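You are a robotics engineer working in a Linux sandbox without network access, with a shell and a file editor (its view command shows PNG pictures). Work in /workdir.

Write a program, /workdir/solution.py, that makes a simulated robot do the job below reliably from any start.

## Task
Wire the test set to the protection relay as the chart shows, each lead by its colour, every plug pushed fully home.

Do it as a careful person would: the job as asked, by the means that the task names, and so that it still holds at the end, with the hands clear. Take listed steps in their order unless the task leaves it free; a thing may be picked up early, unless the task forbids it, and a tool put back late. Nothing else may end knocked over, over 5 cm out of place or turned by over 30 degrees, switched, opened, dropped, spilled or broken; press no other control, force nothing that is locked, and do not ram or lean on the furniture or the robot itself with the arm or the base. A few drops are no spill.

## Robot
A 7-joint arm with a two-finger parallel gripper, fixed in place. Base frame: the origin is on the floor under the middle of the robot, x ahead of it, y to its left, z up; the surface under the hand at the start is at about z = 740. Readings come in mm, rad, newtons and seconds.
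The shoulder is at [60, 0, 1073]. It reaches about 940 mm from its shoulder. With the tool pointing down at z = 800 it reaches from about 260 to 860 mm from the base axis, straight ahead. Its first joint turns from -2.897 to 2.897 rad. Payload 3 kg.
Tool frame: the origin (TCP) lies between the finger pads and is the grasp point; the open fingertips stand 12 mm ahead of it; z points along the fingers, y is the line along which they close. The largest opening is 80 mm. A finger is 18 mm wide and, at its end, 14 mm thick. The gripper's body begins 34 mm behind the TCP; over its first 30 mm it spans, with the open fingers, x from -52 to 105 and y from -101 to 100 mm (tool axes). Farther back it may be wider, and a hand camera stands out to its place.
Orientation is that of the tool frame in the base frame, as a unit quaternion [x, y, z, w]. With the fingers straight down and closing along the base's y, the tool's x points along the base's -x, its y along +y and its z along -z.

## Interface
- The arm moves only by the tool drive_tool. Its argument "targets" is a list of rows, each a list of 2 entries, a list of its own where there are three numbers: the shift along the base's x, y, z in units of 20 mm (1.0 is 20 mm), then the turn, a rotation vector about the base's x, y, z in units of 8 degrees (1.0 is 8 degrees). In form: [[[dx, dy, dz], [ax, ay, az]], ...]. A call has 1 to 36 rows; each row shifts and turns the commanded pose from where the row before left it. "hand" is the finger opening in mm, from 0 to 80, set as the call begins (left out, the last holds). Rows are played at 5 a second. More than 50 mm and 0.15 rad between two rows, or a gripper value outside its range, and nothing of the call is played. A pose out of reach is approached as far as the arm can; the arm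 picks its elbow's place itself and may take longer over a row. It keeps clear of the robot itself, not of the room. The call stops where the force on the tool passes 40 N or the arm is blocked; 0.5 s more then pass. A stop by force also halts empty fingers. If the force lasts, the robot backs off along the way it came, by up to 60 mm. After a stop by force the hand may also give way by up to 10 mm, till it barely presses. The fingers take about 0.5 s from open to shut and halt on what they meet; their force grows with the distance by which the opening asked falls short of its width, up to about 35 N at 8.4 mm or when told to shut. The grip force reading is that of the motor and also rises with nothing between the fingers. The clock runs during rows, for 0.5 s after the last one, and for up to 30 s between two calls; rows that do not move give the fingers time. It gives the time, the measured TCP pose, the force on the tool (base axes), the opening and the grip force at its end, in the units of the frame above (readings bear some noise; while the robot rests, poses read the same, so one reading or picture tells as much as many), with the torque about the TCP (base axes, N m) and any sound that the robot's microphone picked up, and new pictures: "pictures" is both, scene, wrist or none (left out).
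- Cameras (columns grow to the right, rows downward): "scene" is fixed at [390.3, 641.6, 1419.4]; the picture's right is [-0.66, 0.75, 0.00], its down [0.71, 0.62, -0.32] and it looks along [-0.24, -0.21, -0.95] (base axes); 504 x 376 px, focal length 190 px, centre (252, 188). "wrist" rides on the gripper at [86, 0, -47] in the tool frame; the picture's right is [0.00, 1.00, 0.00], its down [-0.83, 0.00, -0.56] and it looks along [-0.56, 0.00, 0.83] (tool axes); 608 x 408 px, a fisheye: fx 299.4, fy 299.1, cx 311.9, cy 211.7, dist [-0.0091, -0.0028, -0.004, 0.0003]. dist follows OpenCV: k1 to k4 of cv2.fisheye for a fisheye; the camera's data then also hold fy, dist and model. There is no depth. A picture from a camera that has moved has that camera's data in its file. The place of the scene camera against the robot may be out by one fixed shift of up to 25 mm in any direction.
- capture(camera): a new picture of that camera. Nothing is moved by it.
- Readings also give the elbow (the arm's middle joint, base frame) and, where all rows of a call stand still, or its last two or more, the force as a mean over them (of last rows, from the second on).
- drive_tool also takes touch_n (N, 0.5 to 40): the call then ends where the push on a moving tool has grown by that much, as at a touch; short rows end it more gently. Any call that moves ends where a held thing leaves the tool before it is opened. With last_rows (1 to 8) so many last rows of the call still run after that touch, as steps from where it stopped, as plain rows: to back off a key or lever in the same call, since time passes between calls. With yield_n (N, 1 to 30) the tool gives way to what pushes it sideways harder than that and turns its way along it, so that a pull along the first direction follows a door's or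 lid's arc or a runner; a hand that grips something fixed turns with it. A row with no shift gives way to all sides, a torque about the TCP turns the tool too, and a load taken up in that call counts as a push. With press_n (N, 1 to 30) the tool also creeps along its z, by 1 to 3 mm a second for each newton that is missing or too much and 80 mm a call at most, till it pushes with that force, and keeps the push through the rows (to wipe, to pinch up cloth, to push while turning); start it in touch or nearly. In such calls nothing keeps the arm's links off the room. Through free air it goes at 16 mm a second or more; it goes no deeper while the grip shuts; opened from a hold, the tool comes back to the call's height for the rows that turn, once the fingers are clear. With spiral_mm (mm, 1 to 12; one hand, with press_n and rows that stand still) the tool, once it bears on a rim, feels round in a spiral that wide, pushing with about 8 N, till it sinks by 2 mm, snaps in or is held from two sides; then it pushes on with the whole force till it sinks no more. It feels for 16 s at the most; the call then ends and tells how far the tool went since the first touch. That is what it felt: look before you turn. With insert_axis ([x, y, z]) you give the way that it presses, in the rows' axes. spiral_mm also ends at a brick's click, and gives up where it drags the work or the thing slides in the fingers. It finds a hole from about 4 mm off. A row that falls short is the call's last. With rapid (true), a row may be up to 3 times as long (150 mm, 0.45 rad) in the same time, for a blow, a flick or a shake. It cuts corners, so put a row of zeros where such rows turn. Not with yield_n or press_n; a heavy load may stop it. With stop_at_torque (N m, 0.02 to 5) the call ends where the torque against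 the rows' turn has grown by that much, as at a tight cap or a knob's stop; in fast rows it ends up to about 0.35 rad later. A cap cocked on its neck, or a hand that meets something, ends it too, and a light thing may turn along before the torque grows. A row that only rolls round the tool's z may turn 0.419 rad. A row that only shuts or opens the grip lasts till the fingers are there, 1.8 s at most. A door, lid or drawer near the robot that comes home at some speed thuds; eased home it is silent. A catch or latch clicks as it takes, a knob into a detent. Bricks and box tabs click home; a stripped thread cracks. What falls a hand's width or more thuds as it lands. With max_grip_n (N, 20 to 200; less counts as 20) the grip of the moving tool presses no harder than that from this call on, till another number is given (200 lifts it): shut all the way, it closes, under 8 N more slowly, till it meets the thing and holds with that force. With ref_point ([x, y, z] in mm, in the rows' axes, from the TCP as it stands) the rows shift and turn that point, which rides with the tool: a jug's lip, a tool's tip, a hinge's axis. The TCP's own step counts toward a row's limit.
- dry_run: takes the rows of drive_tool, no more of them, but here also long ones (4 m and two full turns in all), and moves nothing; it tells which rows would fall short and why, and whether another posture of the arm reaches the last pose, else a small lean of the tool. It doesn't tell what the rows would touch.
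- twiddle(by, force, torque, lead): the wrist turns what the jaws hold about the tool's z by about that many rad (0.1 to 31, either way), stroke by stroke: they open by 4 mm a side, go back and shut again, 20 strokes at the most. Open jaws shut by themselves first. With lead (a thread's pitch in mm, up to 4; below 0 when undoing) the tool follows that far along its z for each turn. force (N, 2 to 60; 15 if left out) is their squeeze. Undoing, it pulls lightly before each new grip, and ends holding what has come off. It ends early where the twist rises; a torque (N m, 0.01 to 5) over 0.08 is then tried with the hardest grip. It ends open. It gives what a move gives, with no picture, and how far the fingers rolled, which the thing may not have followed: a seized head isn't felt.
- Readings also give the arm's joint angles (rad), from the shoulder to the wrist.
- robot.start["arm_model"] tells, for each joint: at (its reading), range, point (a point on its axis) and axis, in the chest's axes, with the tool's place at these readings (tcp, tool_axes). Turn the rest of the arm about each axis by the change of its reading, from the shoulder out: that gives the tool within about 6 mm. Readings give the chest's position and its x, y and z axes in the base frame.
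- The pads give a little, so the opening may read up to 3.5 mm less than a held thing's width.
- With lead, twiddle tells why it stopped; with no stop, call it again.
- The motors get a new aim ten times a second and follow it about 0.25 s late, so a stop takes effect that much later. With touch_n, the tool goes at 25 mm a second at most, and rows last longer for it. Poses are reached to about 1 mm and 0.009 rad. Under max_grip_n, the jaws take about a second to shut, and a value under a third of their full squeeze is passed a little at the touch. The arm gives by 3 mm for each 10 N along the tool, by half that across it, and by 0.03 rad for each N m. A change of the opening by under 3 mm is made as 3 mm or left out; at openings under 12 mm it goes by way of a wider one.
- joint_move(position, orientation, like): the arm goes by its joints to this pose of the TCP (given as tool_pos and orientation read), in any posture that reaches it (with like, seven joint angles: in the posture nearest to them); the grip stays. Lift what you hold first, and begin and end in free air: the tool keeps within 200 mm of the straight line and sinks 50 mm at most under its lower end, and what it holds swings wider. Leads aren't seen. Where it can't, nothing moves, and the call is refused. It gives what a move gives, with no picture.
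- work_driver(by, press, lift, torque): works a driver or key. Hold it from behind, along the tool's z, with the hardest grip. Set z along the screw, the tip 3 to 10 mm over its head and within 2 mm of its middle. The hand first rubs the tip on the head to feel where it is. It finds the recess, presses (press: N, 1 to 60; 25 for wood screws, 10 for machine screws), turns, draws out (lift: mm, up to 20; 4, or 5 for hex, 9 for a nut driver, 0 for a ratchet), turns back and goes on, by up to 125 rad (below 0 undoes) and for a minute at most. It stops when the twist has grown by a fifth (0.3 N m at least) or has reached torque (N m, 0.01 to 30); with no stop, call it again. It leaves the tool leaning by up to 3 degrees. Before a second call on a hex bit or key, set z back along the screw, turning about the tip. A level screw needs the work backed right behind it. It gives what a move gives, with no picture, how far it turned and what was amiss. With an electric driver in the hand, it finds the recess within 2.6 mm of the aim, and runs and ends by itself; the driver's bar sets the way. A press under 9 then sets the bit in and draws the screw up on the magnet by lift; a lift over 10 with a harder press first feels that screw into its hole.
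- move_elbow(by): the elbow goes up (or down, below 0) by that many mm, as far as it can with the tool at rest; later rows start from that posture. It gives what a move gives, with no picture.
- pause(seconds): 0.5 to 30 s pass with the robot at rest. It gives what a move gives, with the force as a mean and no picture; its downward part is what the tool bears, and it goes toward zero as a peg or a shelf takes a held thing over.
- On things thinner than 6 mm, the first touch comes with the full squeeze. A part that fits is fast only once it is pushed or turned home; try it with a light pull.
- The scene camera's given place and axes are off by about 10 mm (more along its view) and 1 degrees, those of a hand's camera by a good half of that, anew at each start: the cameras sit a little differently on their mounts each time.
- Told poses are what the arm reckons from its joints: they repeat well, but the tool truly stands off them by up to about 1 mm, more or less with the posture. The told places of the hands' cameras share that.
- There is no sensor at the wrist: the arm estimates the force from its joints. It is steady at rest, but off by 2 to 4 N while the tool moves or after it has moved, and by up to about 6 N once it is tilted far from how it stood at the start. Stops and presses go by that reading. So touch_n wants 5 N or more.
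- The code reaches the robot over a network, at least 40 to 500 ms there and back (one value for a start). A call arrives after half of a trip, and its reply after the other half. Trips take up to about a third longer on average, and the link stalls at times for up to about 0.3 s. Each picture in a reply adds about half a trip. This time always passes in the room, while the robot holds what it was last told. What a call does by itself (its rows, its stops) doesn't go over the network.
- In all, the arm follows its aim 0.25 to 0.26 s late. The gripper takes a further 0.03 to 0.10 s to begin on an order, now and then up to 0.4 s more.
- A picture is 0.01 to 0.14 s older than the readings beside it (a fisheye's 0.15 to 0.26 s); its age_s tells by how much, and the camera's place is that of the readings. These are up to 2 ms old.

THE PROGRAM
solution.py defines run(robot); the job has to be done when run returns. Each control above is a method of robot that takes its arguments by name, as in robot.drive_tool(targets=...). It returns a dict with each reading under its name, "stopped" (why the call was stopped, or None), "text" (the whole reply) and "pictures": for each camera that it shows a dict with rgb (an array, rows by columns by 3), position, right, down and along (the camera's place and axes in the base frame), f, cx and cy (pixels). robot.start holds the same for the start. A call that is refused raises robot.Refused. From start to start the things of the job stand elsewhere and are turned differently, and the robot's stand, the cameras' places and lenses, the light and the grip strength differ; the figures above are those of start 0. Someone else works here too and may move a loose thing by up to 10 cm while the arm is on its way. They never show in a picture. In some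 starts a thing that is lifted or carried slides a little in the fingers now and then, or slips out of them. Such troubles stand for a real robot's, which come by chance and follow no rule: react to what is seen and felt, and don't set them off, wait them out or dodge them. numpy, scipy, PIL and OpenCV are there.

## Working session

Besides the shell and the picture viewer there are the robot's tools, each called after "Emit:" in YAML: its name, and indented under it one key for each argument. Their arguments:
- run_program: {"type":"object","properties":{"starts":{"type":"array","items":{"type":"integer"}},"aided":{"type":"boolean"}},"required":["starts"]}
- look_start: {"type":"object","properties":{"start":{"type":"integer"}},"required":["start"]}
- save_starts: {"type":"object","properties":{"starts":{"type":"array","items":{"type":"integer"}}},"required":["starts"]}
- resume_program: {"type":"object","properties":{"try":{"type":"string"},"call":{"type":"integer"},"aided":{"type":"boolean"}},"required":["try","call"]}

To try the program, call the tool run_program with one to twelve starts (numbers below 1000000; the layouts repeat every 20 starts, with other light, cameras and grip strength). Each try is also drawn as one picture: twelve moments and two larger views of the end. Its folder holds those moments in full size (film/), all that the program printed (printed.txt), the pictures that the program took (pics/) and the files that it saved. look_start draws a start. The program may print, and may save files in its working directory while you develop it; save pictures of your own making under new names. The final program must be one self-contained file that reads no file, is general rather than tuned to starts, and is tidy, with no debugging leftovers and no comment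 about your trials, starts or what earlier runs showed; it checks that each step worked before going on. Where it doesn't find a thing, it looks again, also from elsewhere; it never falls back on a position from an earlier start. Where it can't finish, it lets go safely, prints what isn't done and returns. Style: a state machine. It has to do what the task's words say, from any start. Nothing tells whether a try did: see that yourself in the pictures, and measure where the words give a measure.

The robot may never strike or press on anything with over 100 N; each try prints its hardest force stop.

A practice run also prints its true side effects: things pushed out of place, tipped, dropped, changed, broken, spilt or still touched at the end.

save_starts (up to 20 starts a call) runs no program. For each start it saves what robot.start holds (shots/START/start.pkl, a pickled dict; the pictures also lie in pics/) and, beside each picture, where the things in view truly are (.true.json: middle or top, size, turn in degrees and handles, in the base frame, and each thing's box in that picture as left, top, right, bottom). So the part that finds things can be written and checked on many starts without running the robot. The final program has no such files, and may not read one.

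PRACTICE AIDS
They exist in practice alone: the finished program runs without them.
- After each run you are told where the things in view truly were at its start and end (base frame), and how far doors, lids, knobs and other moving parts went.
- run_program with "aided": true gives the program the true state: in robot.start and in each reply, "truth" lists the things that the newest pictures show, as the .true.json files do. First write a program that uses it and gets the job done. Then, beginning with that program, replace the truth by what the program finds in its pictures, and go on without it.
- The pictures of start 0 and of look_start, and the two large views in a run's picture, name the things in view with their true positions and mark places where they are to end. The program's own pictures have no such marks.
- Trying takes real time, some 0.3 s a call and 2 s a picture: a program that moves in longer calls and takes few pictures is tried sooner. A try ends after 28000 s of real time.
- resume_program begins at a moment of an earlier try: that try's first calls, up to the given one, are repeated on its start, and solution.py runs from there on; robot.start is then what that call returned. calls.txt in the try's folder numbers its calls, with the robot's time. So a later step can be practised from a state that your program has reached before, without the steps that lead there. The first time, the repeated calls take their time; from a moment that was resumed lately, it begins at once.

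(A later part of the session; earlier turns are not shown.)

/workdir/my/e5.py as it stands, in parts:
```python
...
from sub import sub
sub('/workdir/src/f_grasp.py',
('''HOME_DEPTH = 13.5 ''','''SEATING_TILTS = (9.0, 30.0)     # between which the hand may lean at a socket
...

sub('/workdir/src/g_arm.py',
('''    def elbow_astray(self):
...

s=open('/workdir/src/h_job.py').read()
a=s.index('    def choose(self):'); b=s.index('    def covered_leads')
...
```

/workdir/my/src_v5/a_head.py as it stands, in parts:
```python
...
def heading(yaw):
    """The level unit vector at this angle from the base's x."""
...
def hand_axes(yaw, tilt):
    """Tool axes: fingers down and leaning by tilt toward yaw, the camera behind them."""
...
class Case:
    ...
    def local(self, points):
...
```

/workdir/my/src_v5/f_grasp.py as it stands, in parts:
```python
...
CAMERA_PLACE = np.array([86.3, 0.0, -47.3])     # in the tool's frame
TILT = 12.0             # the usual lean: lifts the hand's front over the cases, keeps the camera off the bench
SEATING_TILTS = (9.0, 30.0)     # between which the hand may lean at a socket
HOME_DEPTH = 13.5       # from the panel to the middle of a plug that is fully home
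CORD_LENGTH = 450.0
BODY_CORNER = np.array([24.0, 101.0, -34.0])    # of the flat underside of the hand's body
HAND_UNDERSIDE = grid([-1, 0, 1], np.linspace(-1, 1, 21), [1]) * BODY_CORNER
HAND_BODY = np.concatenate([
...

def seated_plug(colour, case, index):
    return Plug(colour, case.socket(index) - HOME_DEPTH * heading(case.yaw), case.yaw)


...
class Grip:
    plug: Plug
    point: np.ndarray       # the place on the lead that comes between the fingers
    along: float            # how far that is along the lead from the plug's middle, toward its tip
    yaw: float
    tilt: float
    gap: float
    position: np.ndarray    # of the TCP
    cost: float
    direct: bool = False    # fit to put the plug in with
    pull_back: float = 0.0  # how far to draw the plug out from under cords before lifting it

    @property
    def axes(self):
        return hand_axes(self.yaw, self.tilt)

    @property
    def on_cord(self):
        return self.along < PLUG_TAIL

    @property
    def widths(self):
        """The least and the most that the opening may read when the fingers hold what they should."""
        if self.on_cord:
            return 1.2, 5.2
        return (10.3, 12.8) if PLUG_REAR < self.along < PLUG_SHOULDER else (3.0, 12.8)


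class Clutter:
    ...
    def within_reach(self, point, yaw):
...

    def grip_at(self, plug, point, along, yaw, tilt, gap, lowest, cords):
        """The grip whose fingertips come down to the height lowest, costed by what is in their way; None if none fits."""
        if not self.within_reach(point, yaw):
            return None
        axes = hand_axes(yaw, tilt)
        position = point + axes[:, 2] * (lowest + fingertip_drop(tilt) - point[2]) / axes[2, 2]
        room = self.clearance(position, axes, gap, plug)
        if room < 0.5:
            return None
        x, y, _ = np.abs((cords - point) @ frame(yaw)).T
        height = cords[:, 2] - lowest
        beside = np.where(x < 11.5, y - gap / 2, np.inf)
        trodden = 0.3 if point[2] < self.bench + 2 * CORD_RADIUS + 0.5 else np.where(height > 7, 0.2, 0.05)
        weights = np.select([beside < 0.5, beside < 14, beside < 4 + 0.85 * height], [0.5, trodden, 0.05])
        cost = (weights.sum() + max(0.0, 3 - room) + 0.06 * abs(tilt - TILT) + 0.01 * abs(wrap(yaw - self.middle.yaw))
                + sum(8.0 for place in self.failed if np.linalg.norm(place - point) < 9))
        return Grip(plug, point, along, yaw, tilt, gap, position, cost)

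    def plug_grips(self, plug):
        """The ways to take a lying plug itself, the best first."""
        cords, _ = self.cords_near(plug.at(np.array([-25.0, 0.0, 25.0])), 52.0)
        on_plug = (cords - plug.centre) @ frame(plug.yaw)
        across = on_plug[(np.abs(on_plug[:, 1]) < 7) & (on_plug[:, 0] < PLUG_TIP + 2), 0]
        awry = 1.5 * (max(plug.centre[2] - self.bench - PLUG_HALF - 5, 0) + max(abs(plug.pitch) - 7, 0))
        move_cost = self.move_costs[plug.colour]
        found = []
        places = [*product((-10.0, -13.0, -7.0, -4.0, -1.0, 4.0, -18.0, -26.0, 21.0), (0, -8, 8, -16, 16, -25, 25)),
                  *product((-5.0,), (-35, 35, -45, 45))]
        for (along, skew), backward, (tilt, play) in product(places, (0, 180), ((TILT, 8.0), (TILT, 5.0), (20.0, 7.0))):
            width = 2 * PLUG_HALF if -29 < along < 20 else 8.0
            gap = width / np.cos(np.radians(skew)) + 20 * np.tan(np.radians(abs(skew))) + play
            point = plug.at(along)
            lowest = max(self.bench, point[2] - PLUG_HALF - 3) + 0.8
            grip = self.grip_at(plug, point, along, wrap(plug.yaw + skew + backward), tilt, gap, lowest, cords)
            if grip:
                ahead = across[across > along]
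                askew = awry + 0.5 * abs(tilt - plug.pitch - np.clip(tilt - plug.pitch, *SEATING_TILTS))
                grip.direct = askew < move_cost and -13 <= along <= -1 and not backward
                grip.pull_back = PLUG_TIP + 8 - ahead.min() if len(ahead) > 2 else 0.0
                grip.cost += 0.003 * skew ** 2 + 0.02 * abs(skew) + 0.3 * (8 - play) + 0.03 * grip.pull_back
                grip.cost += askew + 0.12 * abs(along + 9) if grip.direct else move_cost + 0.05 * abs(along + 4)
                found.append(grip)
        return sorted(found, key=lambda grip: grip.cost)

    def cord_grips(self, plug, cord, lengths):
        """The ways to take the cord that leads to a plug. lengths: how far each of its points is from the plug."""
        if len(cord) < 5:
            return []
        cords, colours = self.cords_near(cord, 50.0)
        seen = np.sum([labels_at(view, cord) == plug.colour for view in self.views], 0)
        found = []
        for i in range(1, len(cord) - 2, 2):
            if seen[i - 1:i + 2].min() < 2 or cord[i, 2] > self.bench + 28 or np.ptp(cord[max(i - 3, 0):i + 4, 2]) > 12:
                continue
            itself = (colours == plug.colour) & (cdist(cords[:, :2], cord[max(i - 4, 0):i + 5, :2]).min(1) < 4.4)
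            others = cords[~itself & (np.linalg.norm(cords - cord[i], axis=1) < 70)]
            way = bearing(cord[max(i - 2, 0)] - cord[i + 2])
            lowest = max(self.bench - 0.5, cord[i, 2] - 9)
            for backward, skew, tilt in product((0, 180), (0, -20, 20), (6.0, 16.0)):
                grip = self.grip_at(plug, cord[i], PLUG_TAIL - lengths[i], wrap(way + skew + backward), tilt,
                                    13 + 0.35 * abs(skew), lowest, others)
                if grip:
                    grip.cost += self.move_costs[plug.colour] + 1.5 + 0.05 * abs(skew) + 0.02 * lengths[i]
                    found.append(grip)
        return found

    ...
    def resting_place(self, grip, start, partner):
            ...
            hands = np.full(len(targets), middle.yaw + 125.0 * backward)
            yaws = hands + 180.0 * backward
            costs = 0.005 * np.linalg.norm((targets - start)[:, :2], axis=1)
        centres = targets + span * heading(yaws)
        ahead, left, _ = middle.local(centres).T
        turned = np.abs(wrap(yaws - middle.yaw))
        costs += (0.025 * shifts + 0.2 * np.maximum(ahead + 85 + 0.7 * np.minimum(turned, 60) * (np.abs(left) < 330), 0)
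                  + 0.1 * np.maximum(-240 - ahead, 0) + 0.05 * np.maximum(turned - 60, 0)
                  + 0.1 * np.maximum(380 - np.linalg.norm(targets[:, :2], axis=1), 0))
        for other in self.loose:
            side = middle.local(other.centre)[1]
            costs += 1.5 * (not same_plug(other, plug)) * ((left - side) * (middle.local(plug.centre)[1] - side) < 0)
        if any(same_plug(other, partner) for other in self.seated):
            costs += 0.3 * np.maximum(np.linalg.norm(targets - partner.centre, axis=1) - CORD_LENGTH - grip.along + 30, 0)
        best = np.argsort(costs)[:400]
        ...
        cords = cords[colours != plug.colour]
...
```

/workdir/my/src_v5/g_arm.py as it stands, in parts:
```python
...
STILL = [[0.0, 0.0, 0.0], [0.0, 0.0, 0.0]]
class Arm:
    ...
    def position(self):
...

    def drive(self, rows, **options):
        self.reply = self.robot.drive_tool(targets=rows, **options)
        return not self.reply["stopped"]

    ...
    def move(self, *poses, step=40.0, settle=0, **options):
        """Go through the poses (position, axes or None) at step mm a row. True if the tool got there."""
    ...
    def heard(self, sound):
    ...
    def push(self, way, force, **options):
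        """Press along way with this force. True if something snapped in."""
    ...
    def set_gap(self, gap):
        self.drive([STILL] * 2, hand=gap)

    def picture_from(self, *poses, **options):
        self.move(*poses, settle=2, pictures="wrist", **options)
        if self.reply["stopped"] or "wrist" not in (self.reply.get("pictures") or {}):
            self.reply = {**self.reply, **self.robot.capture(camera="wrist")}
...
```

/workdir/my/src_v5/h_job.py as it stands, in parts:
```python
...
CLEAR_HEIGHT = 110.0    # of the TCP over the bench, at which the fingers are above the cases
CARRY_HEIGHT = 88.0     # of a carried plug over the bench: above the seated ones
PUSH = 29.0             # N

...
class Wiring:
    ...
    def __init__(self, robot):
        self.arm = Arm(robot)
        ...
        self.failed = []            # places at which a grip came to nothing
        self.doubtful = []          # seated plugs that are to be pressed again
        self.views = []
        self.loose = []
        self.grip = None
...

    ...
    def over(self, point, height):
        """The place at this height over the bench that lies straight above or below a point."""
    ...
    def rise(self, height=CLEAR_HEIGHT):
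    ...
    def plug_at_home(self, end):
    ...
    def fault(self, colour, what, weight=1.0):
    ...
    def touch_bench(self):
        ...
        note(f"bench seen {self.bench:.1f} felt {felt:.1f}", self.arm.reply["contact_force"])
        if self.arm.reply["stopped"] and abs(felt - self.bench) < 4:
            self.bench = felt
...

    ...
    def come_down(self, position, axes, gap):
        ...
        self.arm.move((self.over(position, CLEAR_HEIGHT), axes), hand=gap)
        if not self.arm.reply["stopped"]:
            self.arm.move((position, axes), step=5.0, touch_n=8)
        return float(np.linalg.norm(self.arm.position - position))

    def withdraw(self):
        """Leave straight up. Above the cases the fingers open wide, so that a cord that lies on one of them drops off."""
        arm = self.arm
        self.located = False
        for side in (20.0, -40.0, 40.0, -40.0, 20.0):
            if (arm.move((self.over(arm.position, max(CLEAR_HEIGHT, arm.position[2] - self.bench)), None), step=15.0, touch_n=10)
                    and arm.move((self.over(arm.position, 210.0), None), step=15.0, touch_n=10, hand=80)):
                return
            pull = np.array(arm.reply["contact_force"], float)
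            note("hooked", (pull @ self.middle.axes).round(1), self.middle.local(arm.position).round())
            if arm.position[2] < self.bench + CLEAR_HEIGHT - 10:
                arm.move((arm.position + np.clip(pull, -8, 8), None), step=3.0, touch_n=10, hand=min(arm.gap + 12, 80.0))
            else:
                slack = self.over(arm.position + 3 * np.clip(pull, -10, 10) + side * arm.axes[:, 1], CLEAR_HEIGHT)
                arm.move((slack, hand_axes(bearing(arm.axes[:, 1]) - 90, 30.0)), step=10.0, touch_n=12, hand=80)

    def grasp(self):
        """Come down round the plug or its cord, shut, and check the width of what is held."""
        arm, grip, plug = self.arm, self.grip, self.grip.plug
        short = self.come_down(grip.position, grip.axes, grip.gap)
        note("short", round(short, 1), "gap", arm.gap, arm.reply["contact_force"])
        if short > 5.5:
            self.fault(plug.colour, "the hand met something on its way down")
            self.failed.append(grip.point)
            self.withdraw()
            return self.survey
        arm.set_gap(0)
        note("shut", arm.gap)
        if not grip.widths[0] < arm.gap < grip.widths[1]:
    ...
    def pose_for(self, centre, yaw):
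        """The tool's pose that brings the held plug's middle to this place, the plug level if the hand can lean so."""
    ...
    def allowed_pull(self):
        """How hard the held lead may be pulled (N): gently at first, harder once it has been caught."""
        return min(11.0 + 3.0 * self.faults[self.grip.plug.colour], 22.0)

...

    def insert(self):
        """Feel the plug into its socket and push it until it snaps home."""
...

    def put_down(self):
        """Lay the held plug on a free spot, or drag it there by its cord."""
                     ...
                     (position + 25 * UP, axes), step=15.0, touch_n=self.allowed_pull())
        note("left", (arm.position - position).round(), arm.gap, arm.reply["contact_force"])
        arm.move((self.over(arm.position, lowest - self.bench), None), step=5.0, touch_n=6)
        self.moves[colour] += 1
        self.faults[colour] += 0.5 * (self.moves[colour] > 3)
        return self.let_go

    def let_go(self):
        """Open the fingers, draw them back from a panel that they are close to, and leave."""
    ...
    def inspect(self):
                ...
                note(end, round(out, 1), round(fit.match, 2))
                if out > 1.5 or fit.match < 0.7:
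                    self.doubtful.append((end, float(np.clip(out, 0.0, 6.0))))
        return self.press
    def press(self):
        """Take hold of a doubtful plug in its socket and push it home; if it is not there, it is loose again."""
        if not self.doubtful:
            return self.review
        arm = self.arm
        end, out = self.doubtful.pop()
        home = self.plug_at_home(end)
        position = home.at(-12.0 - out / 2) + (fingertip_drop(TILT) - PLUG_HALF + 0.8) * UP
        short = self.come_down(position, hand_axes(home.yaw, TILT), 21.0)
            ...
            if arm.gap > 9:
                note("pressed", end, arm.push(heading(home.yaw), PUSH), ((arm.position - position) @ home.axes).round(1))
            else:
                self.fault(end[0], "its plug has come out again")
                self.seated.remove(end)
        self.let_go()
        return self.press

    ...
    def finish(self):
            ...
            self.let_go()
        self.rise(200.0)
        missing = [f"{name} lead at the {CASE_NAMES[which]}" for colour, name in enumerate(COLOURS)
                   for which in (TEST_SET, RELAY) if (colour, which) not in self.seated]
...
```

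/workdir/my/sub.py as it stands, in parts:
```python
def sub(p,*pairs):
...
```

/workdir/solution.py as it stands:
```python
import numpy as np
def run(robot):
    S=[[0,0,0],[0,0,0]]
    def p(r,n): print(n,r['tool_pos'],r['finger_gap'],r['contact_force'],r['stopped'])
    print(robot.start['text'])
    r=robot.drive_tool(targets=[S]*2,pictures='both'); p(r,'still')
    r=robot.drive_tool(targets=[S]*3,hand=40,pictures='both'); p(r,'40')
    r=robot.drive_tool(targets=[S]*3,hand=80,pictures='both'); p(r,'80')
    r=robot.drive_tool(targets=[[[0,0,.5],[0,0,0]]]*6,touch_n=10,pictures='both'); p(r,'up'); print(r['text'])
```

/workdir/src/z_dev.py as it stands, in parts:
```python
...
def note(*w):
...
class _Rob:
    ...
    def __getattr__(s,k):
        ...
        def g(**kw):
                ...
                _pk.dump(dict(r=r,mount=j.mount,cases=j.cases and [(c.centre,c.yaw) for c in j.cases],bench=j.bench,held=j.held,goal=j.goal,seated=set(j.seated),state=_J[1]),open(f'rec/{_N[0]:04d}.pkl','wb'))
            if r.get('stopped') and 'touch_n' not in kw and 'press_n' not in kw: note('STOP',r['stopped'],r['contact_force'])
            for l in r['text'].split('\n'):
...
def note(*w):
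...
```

View /workdir/my/t.png

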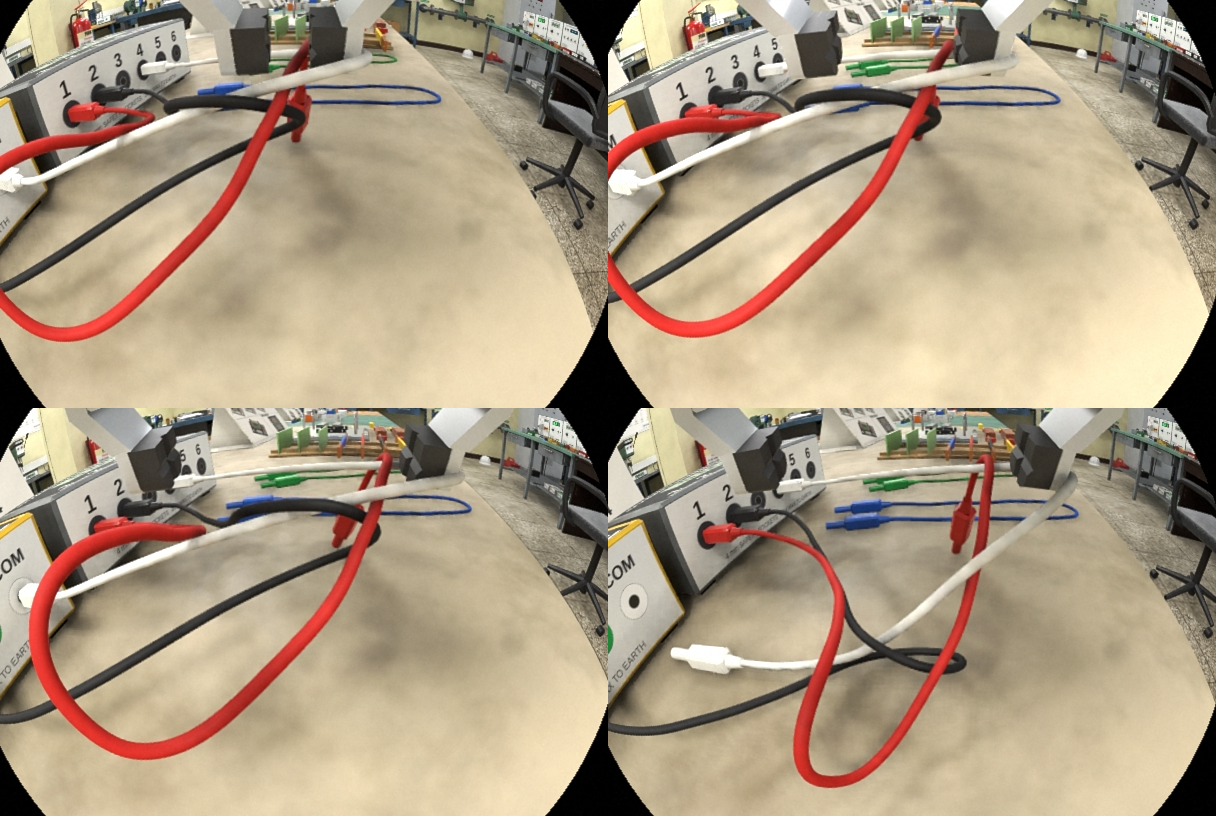

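```bash
cd /workdir; cat > my/e6.py <<'EOF'
import sys; sys.path.insert(0,'/workdir/my')
from sub import sub
sub('/workdir/src/f_grasp.py',
('''def seated_plug(''','''def cramped(points, axes):
    """A cost for tool poses that bring the wrist so near to the robot's own body that the arm may not take them."""
    return 0.2 * np.maximum(350.0 - np.linalg.norm((points - WRIST_LENGTH * axes)[..., :2], axis=-1), 0.0)


def seated_plug('''),
('''TILT = 12.0 ''','''WRIST_LENGTH = 207.0    # from the wrist's middle to the TCP
TILT = 12.0 '''),
('''    def grip_at(self, plug, point, along, yaw, tilt, gap, lowest, cords):
        """The grip whose fingertips come down to the height lowest, costed by what is in their way; None if none fits."""
        if not self.within_reach(point, yaw):
            return None
        axes = hand_axes(yaw, tilt)
''','''    def failures(self, point, radius):
        return sum(np.linalg.norm(place - point) < radius for place in self.failed)

    def grip_at(self, plug, point, along, yaw, tilt, width, play, lowest, cords):
        """The grip whose fingertips come down to the height lowest, costed by what is in their way; None if none fits.

        The fingers open by play more than the width; where grips have failed, a wide opening is preferred.
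        """
        if not self.within_reach(point, yaw):
            return None
        axes, gap = hand_axes(yaw, tilt), width + play
'''),
('''                + sum(8.0 for place in self.failed if np.linalg.norm(place - point) < 9))
''','''                + 0.3 * max(8 - play, 0) + 0.6 * (WIDE_PLAY - play) * min(self.failures(point, 40), 1)
                + 5.0 * self.failures(point, 22 if along < PLUG_TAIL else 9) + cramped(position, axes[:, 2]))
'''),
('''CORD_LENGTH = 450.0
''','''CORD_LENGTH = 450.0
WIDE_PLAY = 14.0        # the most by which the fingers open wider than what they take
'''),
('''        for (along, skew), backward, (tilt, play) in product(places, (0, 180), ((TILT, 8.0), (TILT, 5.0), (20.0, 7.0))):
            width = 2 * PLUG_HALF if -29 < along < 20 else 8.0
            gap = width / np.cos(np.radians(skew)) + 20 * np.tan(np.radians(abs(skew))) + play
''','''        hands = [(TILT, 8.0), (TILT, 5.5), (20.0, 7.0)] + [(TILT, WIDE_PLAY)] * bool(self.failed)
        for (along, skew), backward, (tilt, play) in product(places, (0, 180), hands):
            width = 2 * PLUG_HALF if -29 < along < 22 else 8.0
            width = width / np.cos(np.radians(skew)) + 20 * np.tan(np.radians(abs(skew)))
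'''),
('''tilt, gap, lowest, cords)
            if grip:
                ahead''','''tilt, width, play, lowest, cords)
            if grip:
                ahead'''),
(''' + 0.3 * (8 - play) + 0.03 * grip.pull_back''',''' + 0.03 * grip.pull_back'''),
('''            for backward, skew, tilt in product((0, 180), (0, -20, 20), (6.0, 16.0)):
''','''            play = WIDE_PLAY if self.failed else 9.0
            for backward, skew, tilt in product((0, 180), (0, -20, 20), (6.0, 16.0)):
'''),
('''13 + 0.35 * abs(skew), lowest, others)''','''2 * CORD_RADIUS + 0.35 * abs(skew), play, lowest, others)'''),
('''0.1 * np.maximum(380 - np.linalg.norm(targets[:, :2], axis=1), 0))''','''cramped(targets, np.sin(np.radians(grip.tilt)) * heading(hands)))'''),
)
sub('/workdir/src/f_grasp.py',('def cramped(points, axes):','def cramped(points, finger_ways):'),('WRIST_LENGTH * axes)','WRIST_LENGTH * finger_ways)'))
sub('/workdir/src/g_arm.py',
('''    def drive(self, rows''','''    @property
    def force(self):
        return np.array(self.reply["contact_force"], float)

    @property
    def stopped(self):
        return bool(self.reply["stopped"])

    def drive(self, rows'''),
('return not self.reply["stopped"]','return not self.stopped'),
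('if self.reply["stopped"] or "wrist"','if self.stopped or "wrist"'),
('[STILL] * 2, hand=gap','[STILL] * 3, hand=gap'),
)
s=open('/workdir/src/h_job.py').read()
a=s.index('    def withdraw(self):'); b=s.index('    def grasp(self):')
s=s[:a]+'''    def withdraw(self):
        """Leave upward and toward the cases, so that a wired cord round a finger slackens and falls off.

        There the fingers open wide, which drops a cord that lies between them. If something holds on all the same,
        the hand gives way to it and tries again from a little aside.
        """
        arm, middle = self.arm, self.middle
        self.located = False
        for attempt, aside in enumerate(((0.0, 0.0), (-40.0, 0.0), (0.0, 40.0), (0.0, -80.0), (-40.0, 40.0), (0.0, 0.0))):
            ahead, left, _ = middle.local(arm.position)
            near, height = middle.at(max(ahead, -80.0), left, 0.0), arm.position[2] - self.bench
            limit = 10 + 2 * attempt
            arm.move((self.over(arm.position, max(height, 70.0)), None),
                     (self.over(near, max(height, CLEAR_HEIGHT + 10)), None), step=15.0, touch_n=limit)
            if not arm.stopped:
                arm.set_gap(80)
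                arm.move((self.over(near, 210.0), None), step=15.0, touch_n=limit)
                if not arm.stopped:
                    return
            note("hooked", (arm.force @ middle.axes).round(1), middle.local(arm.position).round(), arm.reply["stopped"][:70])
            slack, height = arm.position + np.clip(3 * arm.force, -25, 25), arm.position[2] - self.bench
            if height < 68:
                arm.move((self.over((2 * arm.position + slack) / 3, height), None), step=3.0, touch_n=limit)
            else:
                slack = self.over(slack + middle.axes[:, :2] @ aside, min(height, CLEAR_HEIGHT))
                arm.move((slack, None), step=10.0, touch_n=limit, hand=20)

'''+s[b:]
a=s.index('    def insert(self):'); b=s.index('    def put_down(self):')
s=s[:a]+'''    def push_home(self, goal, way):
        """Push harder by steps, as a needlessly hard push slides the case. True once the plug snaps in.

        goal: the TCP's place at which it would be home.
        """
        for force in PUSHES:
            if not -16 < (self.arm.position - goal) @ way < 7:
                break
            if self.arm.push(way, force):
                note("force", force)
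                return True
        return False

    def insert(self):
        """Feel the plug into its socket and push it until it snaps home."""
        arm, home = self.arm, self.plug_at_home(self.goal)
        goal, axes = self.pose_for(home.centre, home.yaw)
        way = heading(home.yaw)
        arm.move((goal, axes), step=4.0, touch_n=6)
        first = (arm.position - goal) @ home.axes
        snapped = arm.heard("snap")
        if (arm.position - goal) @ way < -14:
            snapped = arm.push(way, PUSHES[0], spiral_mm=6) or snapped
        snapped = snapped or self.push_home(goal, way)
        depth = (arm.position - goal) @ way
        note("touch", first.round(1), "end", ((arm.position - goal) @ home.axes).round(1), "snap", snapped, "gap", arm.gap, arm.reply["contact_force"])
        if snapped and depth > -13:
            self.seated.add(self.goal)
            self.moves[home.colour], self.failed = 0, []
            return self.let_go
        self.fault(home.colour, "the plug did not go home")
        arm.move((arm.position - max(depth + 34, 10) * way, None), step=5.0)
        return self.put_down

'''+s[b:]
open('/workdir/src/h_job.py','w').write(s)
sub('/workdir/src/h_job.py',
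('PUSH = 29.0             # N','PUSHES = (17.0, 23.0, 27.0, 30.0, 30.0)     # N'),
('''        self.doubtful = []          # seated plugs that are to be pressed again
''','''        self.doubtful = []          # seated plugs that are to be pressed again
        self.pressed = []           # those that have been
'''),
('if self.arm.reply["stopped"] and abs(felt','if self.arm.stopped and abs(felt'),
('''        if not self.arm.reply["stopped"]:
''','''        if not self.arm.stopped:
'''),
('''        return min(11.0 + 3.0 * self.faults[self.grip.plug.colour], 22.0)''','''        return min(11.0 + 1.5 * self.faults[self.grip.plug.colour], 22.0)'''),
('''        note("left", (arm.position - position).round(), arm.gap, arm.reply["contact_force"])
        arm.move((self.over(arm.position, lowest - self.bench), None), step=5.0, touch_n=6)
''','''        note("left", (arm.position - position).round(), arm.gap, arm.reply["contact_force"])
        if grip.on_cord and arm.stopped and np.linalg.norm((arm.position - position)[:2]) > 40:
            self.fault(colour, "its cord could not be drawn away")
            self.failed.append(grip.point)
        slack = arm.position + np.clip(1.5 * arm.force, -14, 14)
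        arm.move((self.over(slack, lowest - self.bench), None), step=5.0, touch_n=6)
'''),
('''                if out > 1.5 or fit.match < 0.7:
''','''                most_out, least_match = ((1.5, 0.7), (4.0, 0.3), (np.inf, 0.0))[min(self.pressed.count(end), 2)]
                if out > most_out or fit.match < least_match:
'''),
('''        if not self.doubtful:
            return self.review
        arm = self.arm
        end, out = self.doubtful.pop()
''','''        if not self.doubtful:
            return self.review if self.located else self.relocate
        arm = self.arm
        end, out = self.doubtful.pop()
        self.pressed.append(end)
'''),
('''                note("pressed", end, arm.push(heading(home.yaw), PUSH), ((arm.position - position) @ home.axes).round(1))
''','''                snapped = self.push_home(position + (out - 3) * heading(home.yaw), heading(home.yaw))
                note("pressed", end, snapped, ((arm.position - position) @ home.axes).round(1))
'''),
('''                self.seated.remove(end)
''','''                self.seated.remove(end)
                self.pressed = [other for other in self.pressed if other != end]
'''),
('''        self.rise(200.0)
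''','''        self.rise(250.0)
'''),
)
sub('/workdir/src/z_dev.py',
('''            if r.get('stopped') and 'touch_n' not in kw and 'press_n' not in kw: note(''','''            _st=[l for l in r['text'].split('\\n') if l.startswith('stops so far')]
            if _st and _st[0]!=_S[0]: _S[0]=_st[0]; note('HARD',_st[0],_J[1],{a:b for a,b in kw.items() if a!='targets'},r.get('stopped'),r.get('contact_force'))
            if r.get('stopped') and 'touch_n' not in kw and 'press_n' not in kw: note('''),
("_N=[0];","_N=[0]; _S=[''];"))
EOF
python3 my/e6.py && sh my/build.sh && python3 -c "import solution" && cd my && time python3 t27.py 14 015_start30 2>&1 | grep -v "^    \|moved" | tail -22
```

```text
  -> look_closely red [-62. -51. -40.] (0, 1) 0.3 True -10.0 0 12.0 0.0
  -> look_closely red [-68.  14. -40.] (0, 0) 0.2 True -10.0 0 12.0 0.0
  -> look_closely white [-114.   57.  -38.] (5, 0) 0.3 True -10.0 0 12.0 0.0
  -> look_closely white [-102.  103.  -39.] (5, 1) 2.0 True -1.0 -8 12.0 0.0
  -> look_closely black [-52. 135. -39.] (3, 0) 0.1 True -10.0 0 12.0 0.0
  -> look_closely black [-48. 181. -39.] (3, 1) 0.2 True -10.0 0 12.0 0.0
  -> look_closely blue [ -63. -139.  -40.] (2, 1) 11.3 False -86.5 -2 16.0 0.0
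  rest [-160.   10.  -43.] -59 1.6 2.7 0.5
  -> look_closely blue [ -64. -139.  -39.] (2, 1) 12.5 False -96.5 -4 16.0 0.0
  rest [-160.   10.  -43.] -60 1.7 3.2 0.5
  -> look_closely blue [ -64. -138.  -40.] (2, 1) 12.4 False -166.5 -12 16.0 0.0
  rest [-200.   80.  -43.] -63 1.3 3.0 0.5
  -> look_closely blue [-107.  -70.  -40.] (2, 0) 4.8 True -13.0 0 12.0 46.05167693453845
  -> look_closely blue [-138. -103.  -39.] (2, 1) 6.7 True -7.0 0 12.0 0.0
  -> look_closely blue [-90. -65. -15.] (2, 0) 7.8 False -4.0 0 12.0 22.42731335352864
  rest [-100.  -60.  -39.] 0 1.6 0.2 0.5
  -> look_closely blue [-90. -66. -15.] (2, 0) 7.8 False -4.0 0 12.0 22.267086479354777
  rest [-100.  -60.  -39.] 0 1.3 0.1 0.4
  -> look_closely blue [-89. -66. -15.] (2, 0) 8.0 False -4.0 0 12.0 24.51435379827008
  rest [-100.  -60.  -39.] 0 1.5 0.2 0.5
real	0m52.030s
user	1m15.181s
sys	0m0.671s
```

```bash
cd /workdir && cp -r src my/src_v6 && ls src my && wc -l src/*.py solution.py
```

```text
my:
__pycache__
base.py
brief.py
build.sh
cache_012_start0.pkl
cache_012_start1.pkl
cache_012_start2.pkl
cache_012_start4.pkl
cache_013_start10.pkl
cache_013_start11.pkl
cache_013_start12.pkl
cache_013_start13.pkl
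cache_013_start14.pkl
cache_013_start15.pkl
cache_013_start3.pkl
cache_013_start5.pkl
cache_013_start6.pkl
cache_013_start7.pkl
cache_013_start8.pkl
cache_013_start9.pkl
cal1.pkl
cam.py
e5.py
e6.py
lib.py
m_scene_0.png
m_scene_12.png
m_scene_18.png
m_scene_6.png
m_wrist_0.png
m_wrist_12.png
m_wrist_18.png
m_wrist_6.png
mont.py
o1.txt
o2.txt
ortho.py
oseq.py
show.py
sol_009.py
src_v2
src_v3
src_v4
src_v5
src_v6
sub.py
t.png
t1.py
t10.py
t11.py
t12.py
t13.py
t14.py
t15.py
t16.py
t17.py
t2.py
t20.py
t21.py
t22.py
t23.py
t24.py
t25.py
t26.py
t27.py
t28.py
t3.py
t4.py
t5.py
t6.png
t6.py
t7.py
t8.py
t9.py
tile.py

src:
a_head.py
b_view.py
c_cases.py
d_plugs.py
e_chart.py
f_grasp.py
f_plan.py
g_arm.py
h_job.py
z_collect.py
z_dev.py
   101 src/a_head.py
    69 src/b_view.py
   147 src/c_cases.py
   344 src/d_plugs.py
    67 src/e_chart.py
   273 src/f_grasp.py
    58 src/f_plan.py
    89 src/g_arm.py
   555 src/h_job.py
    30 src/z_collect.py
    34 src/z_dev.py
  1737 solution.py
  3504 total
```

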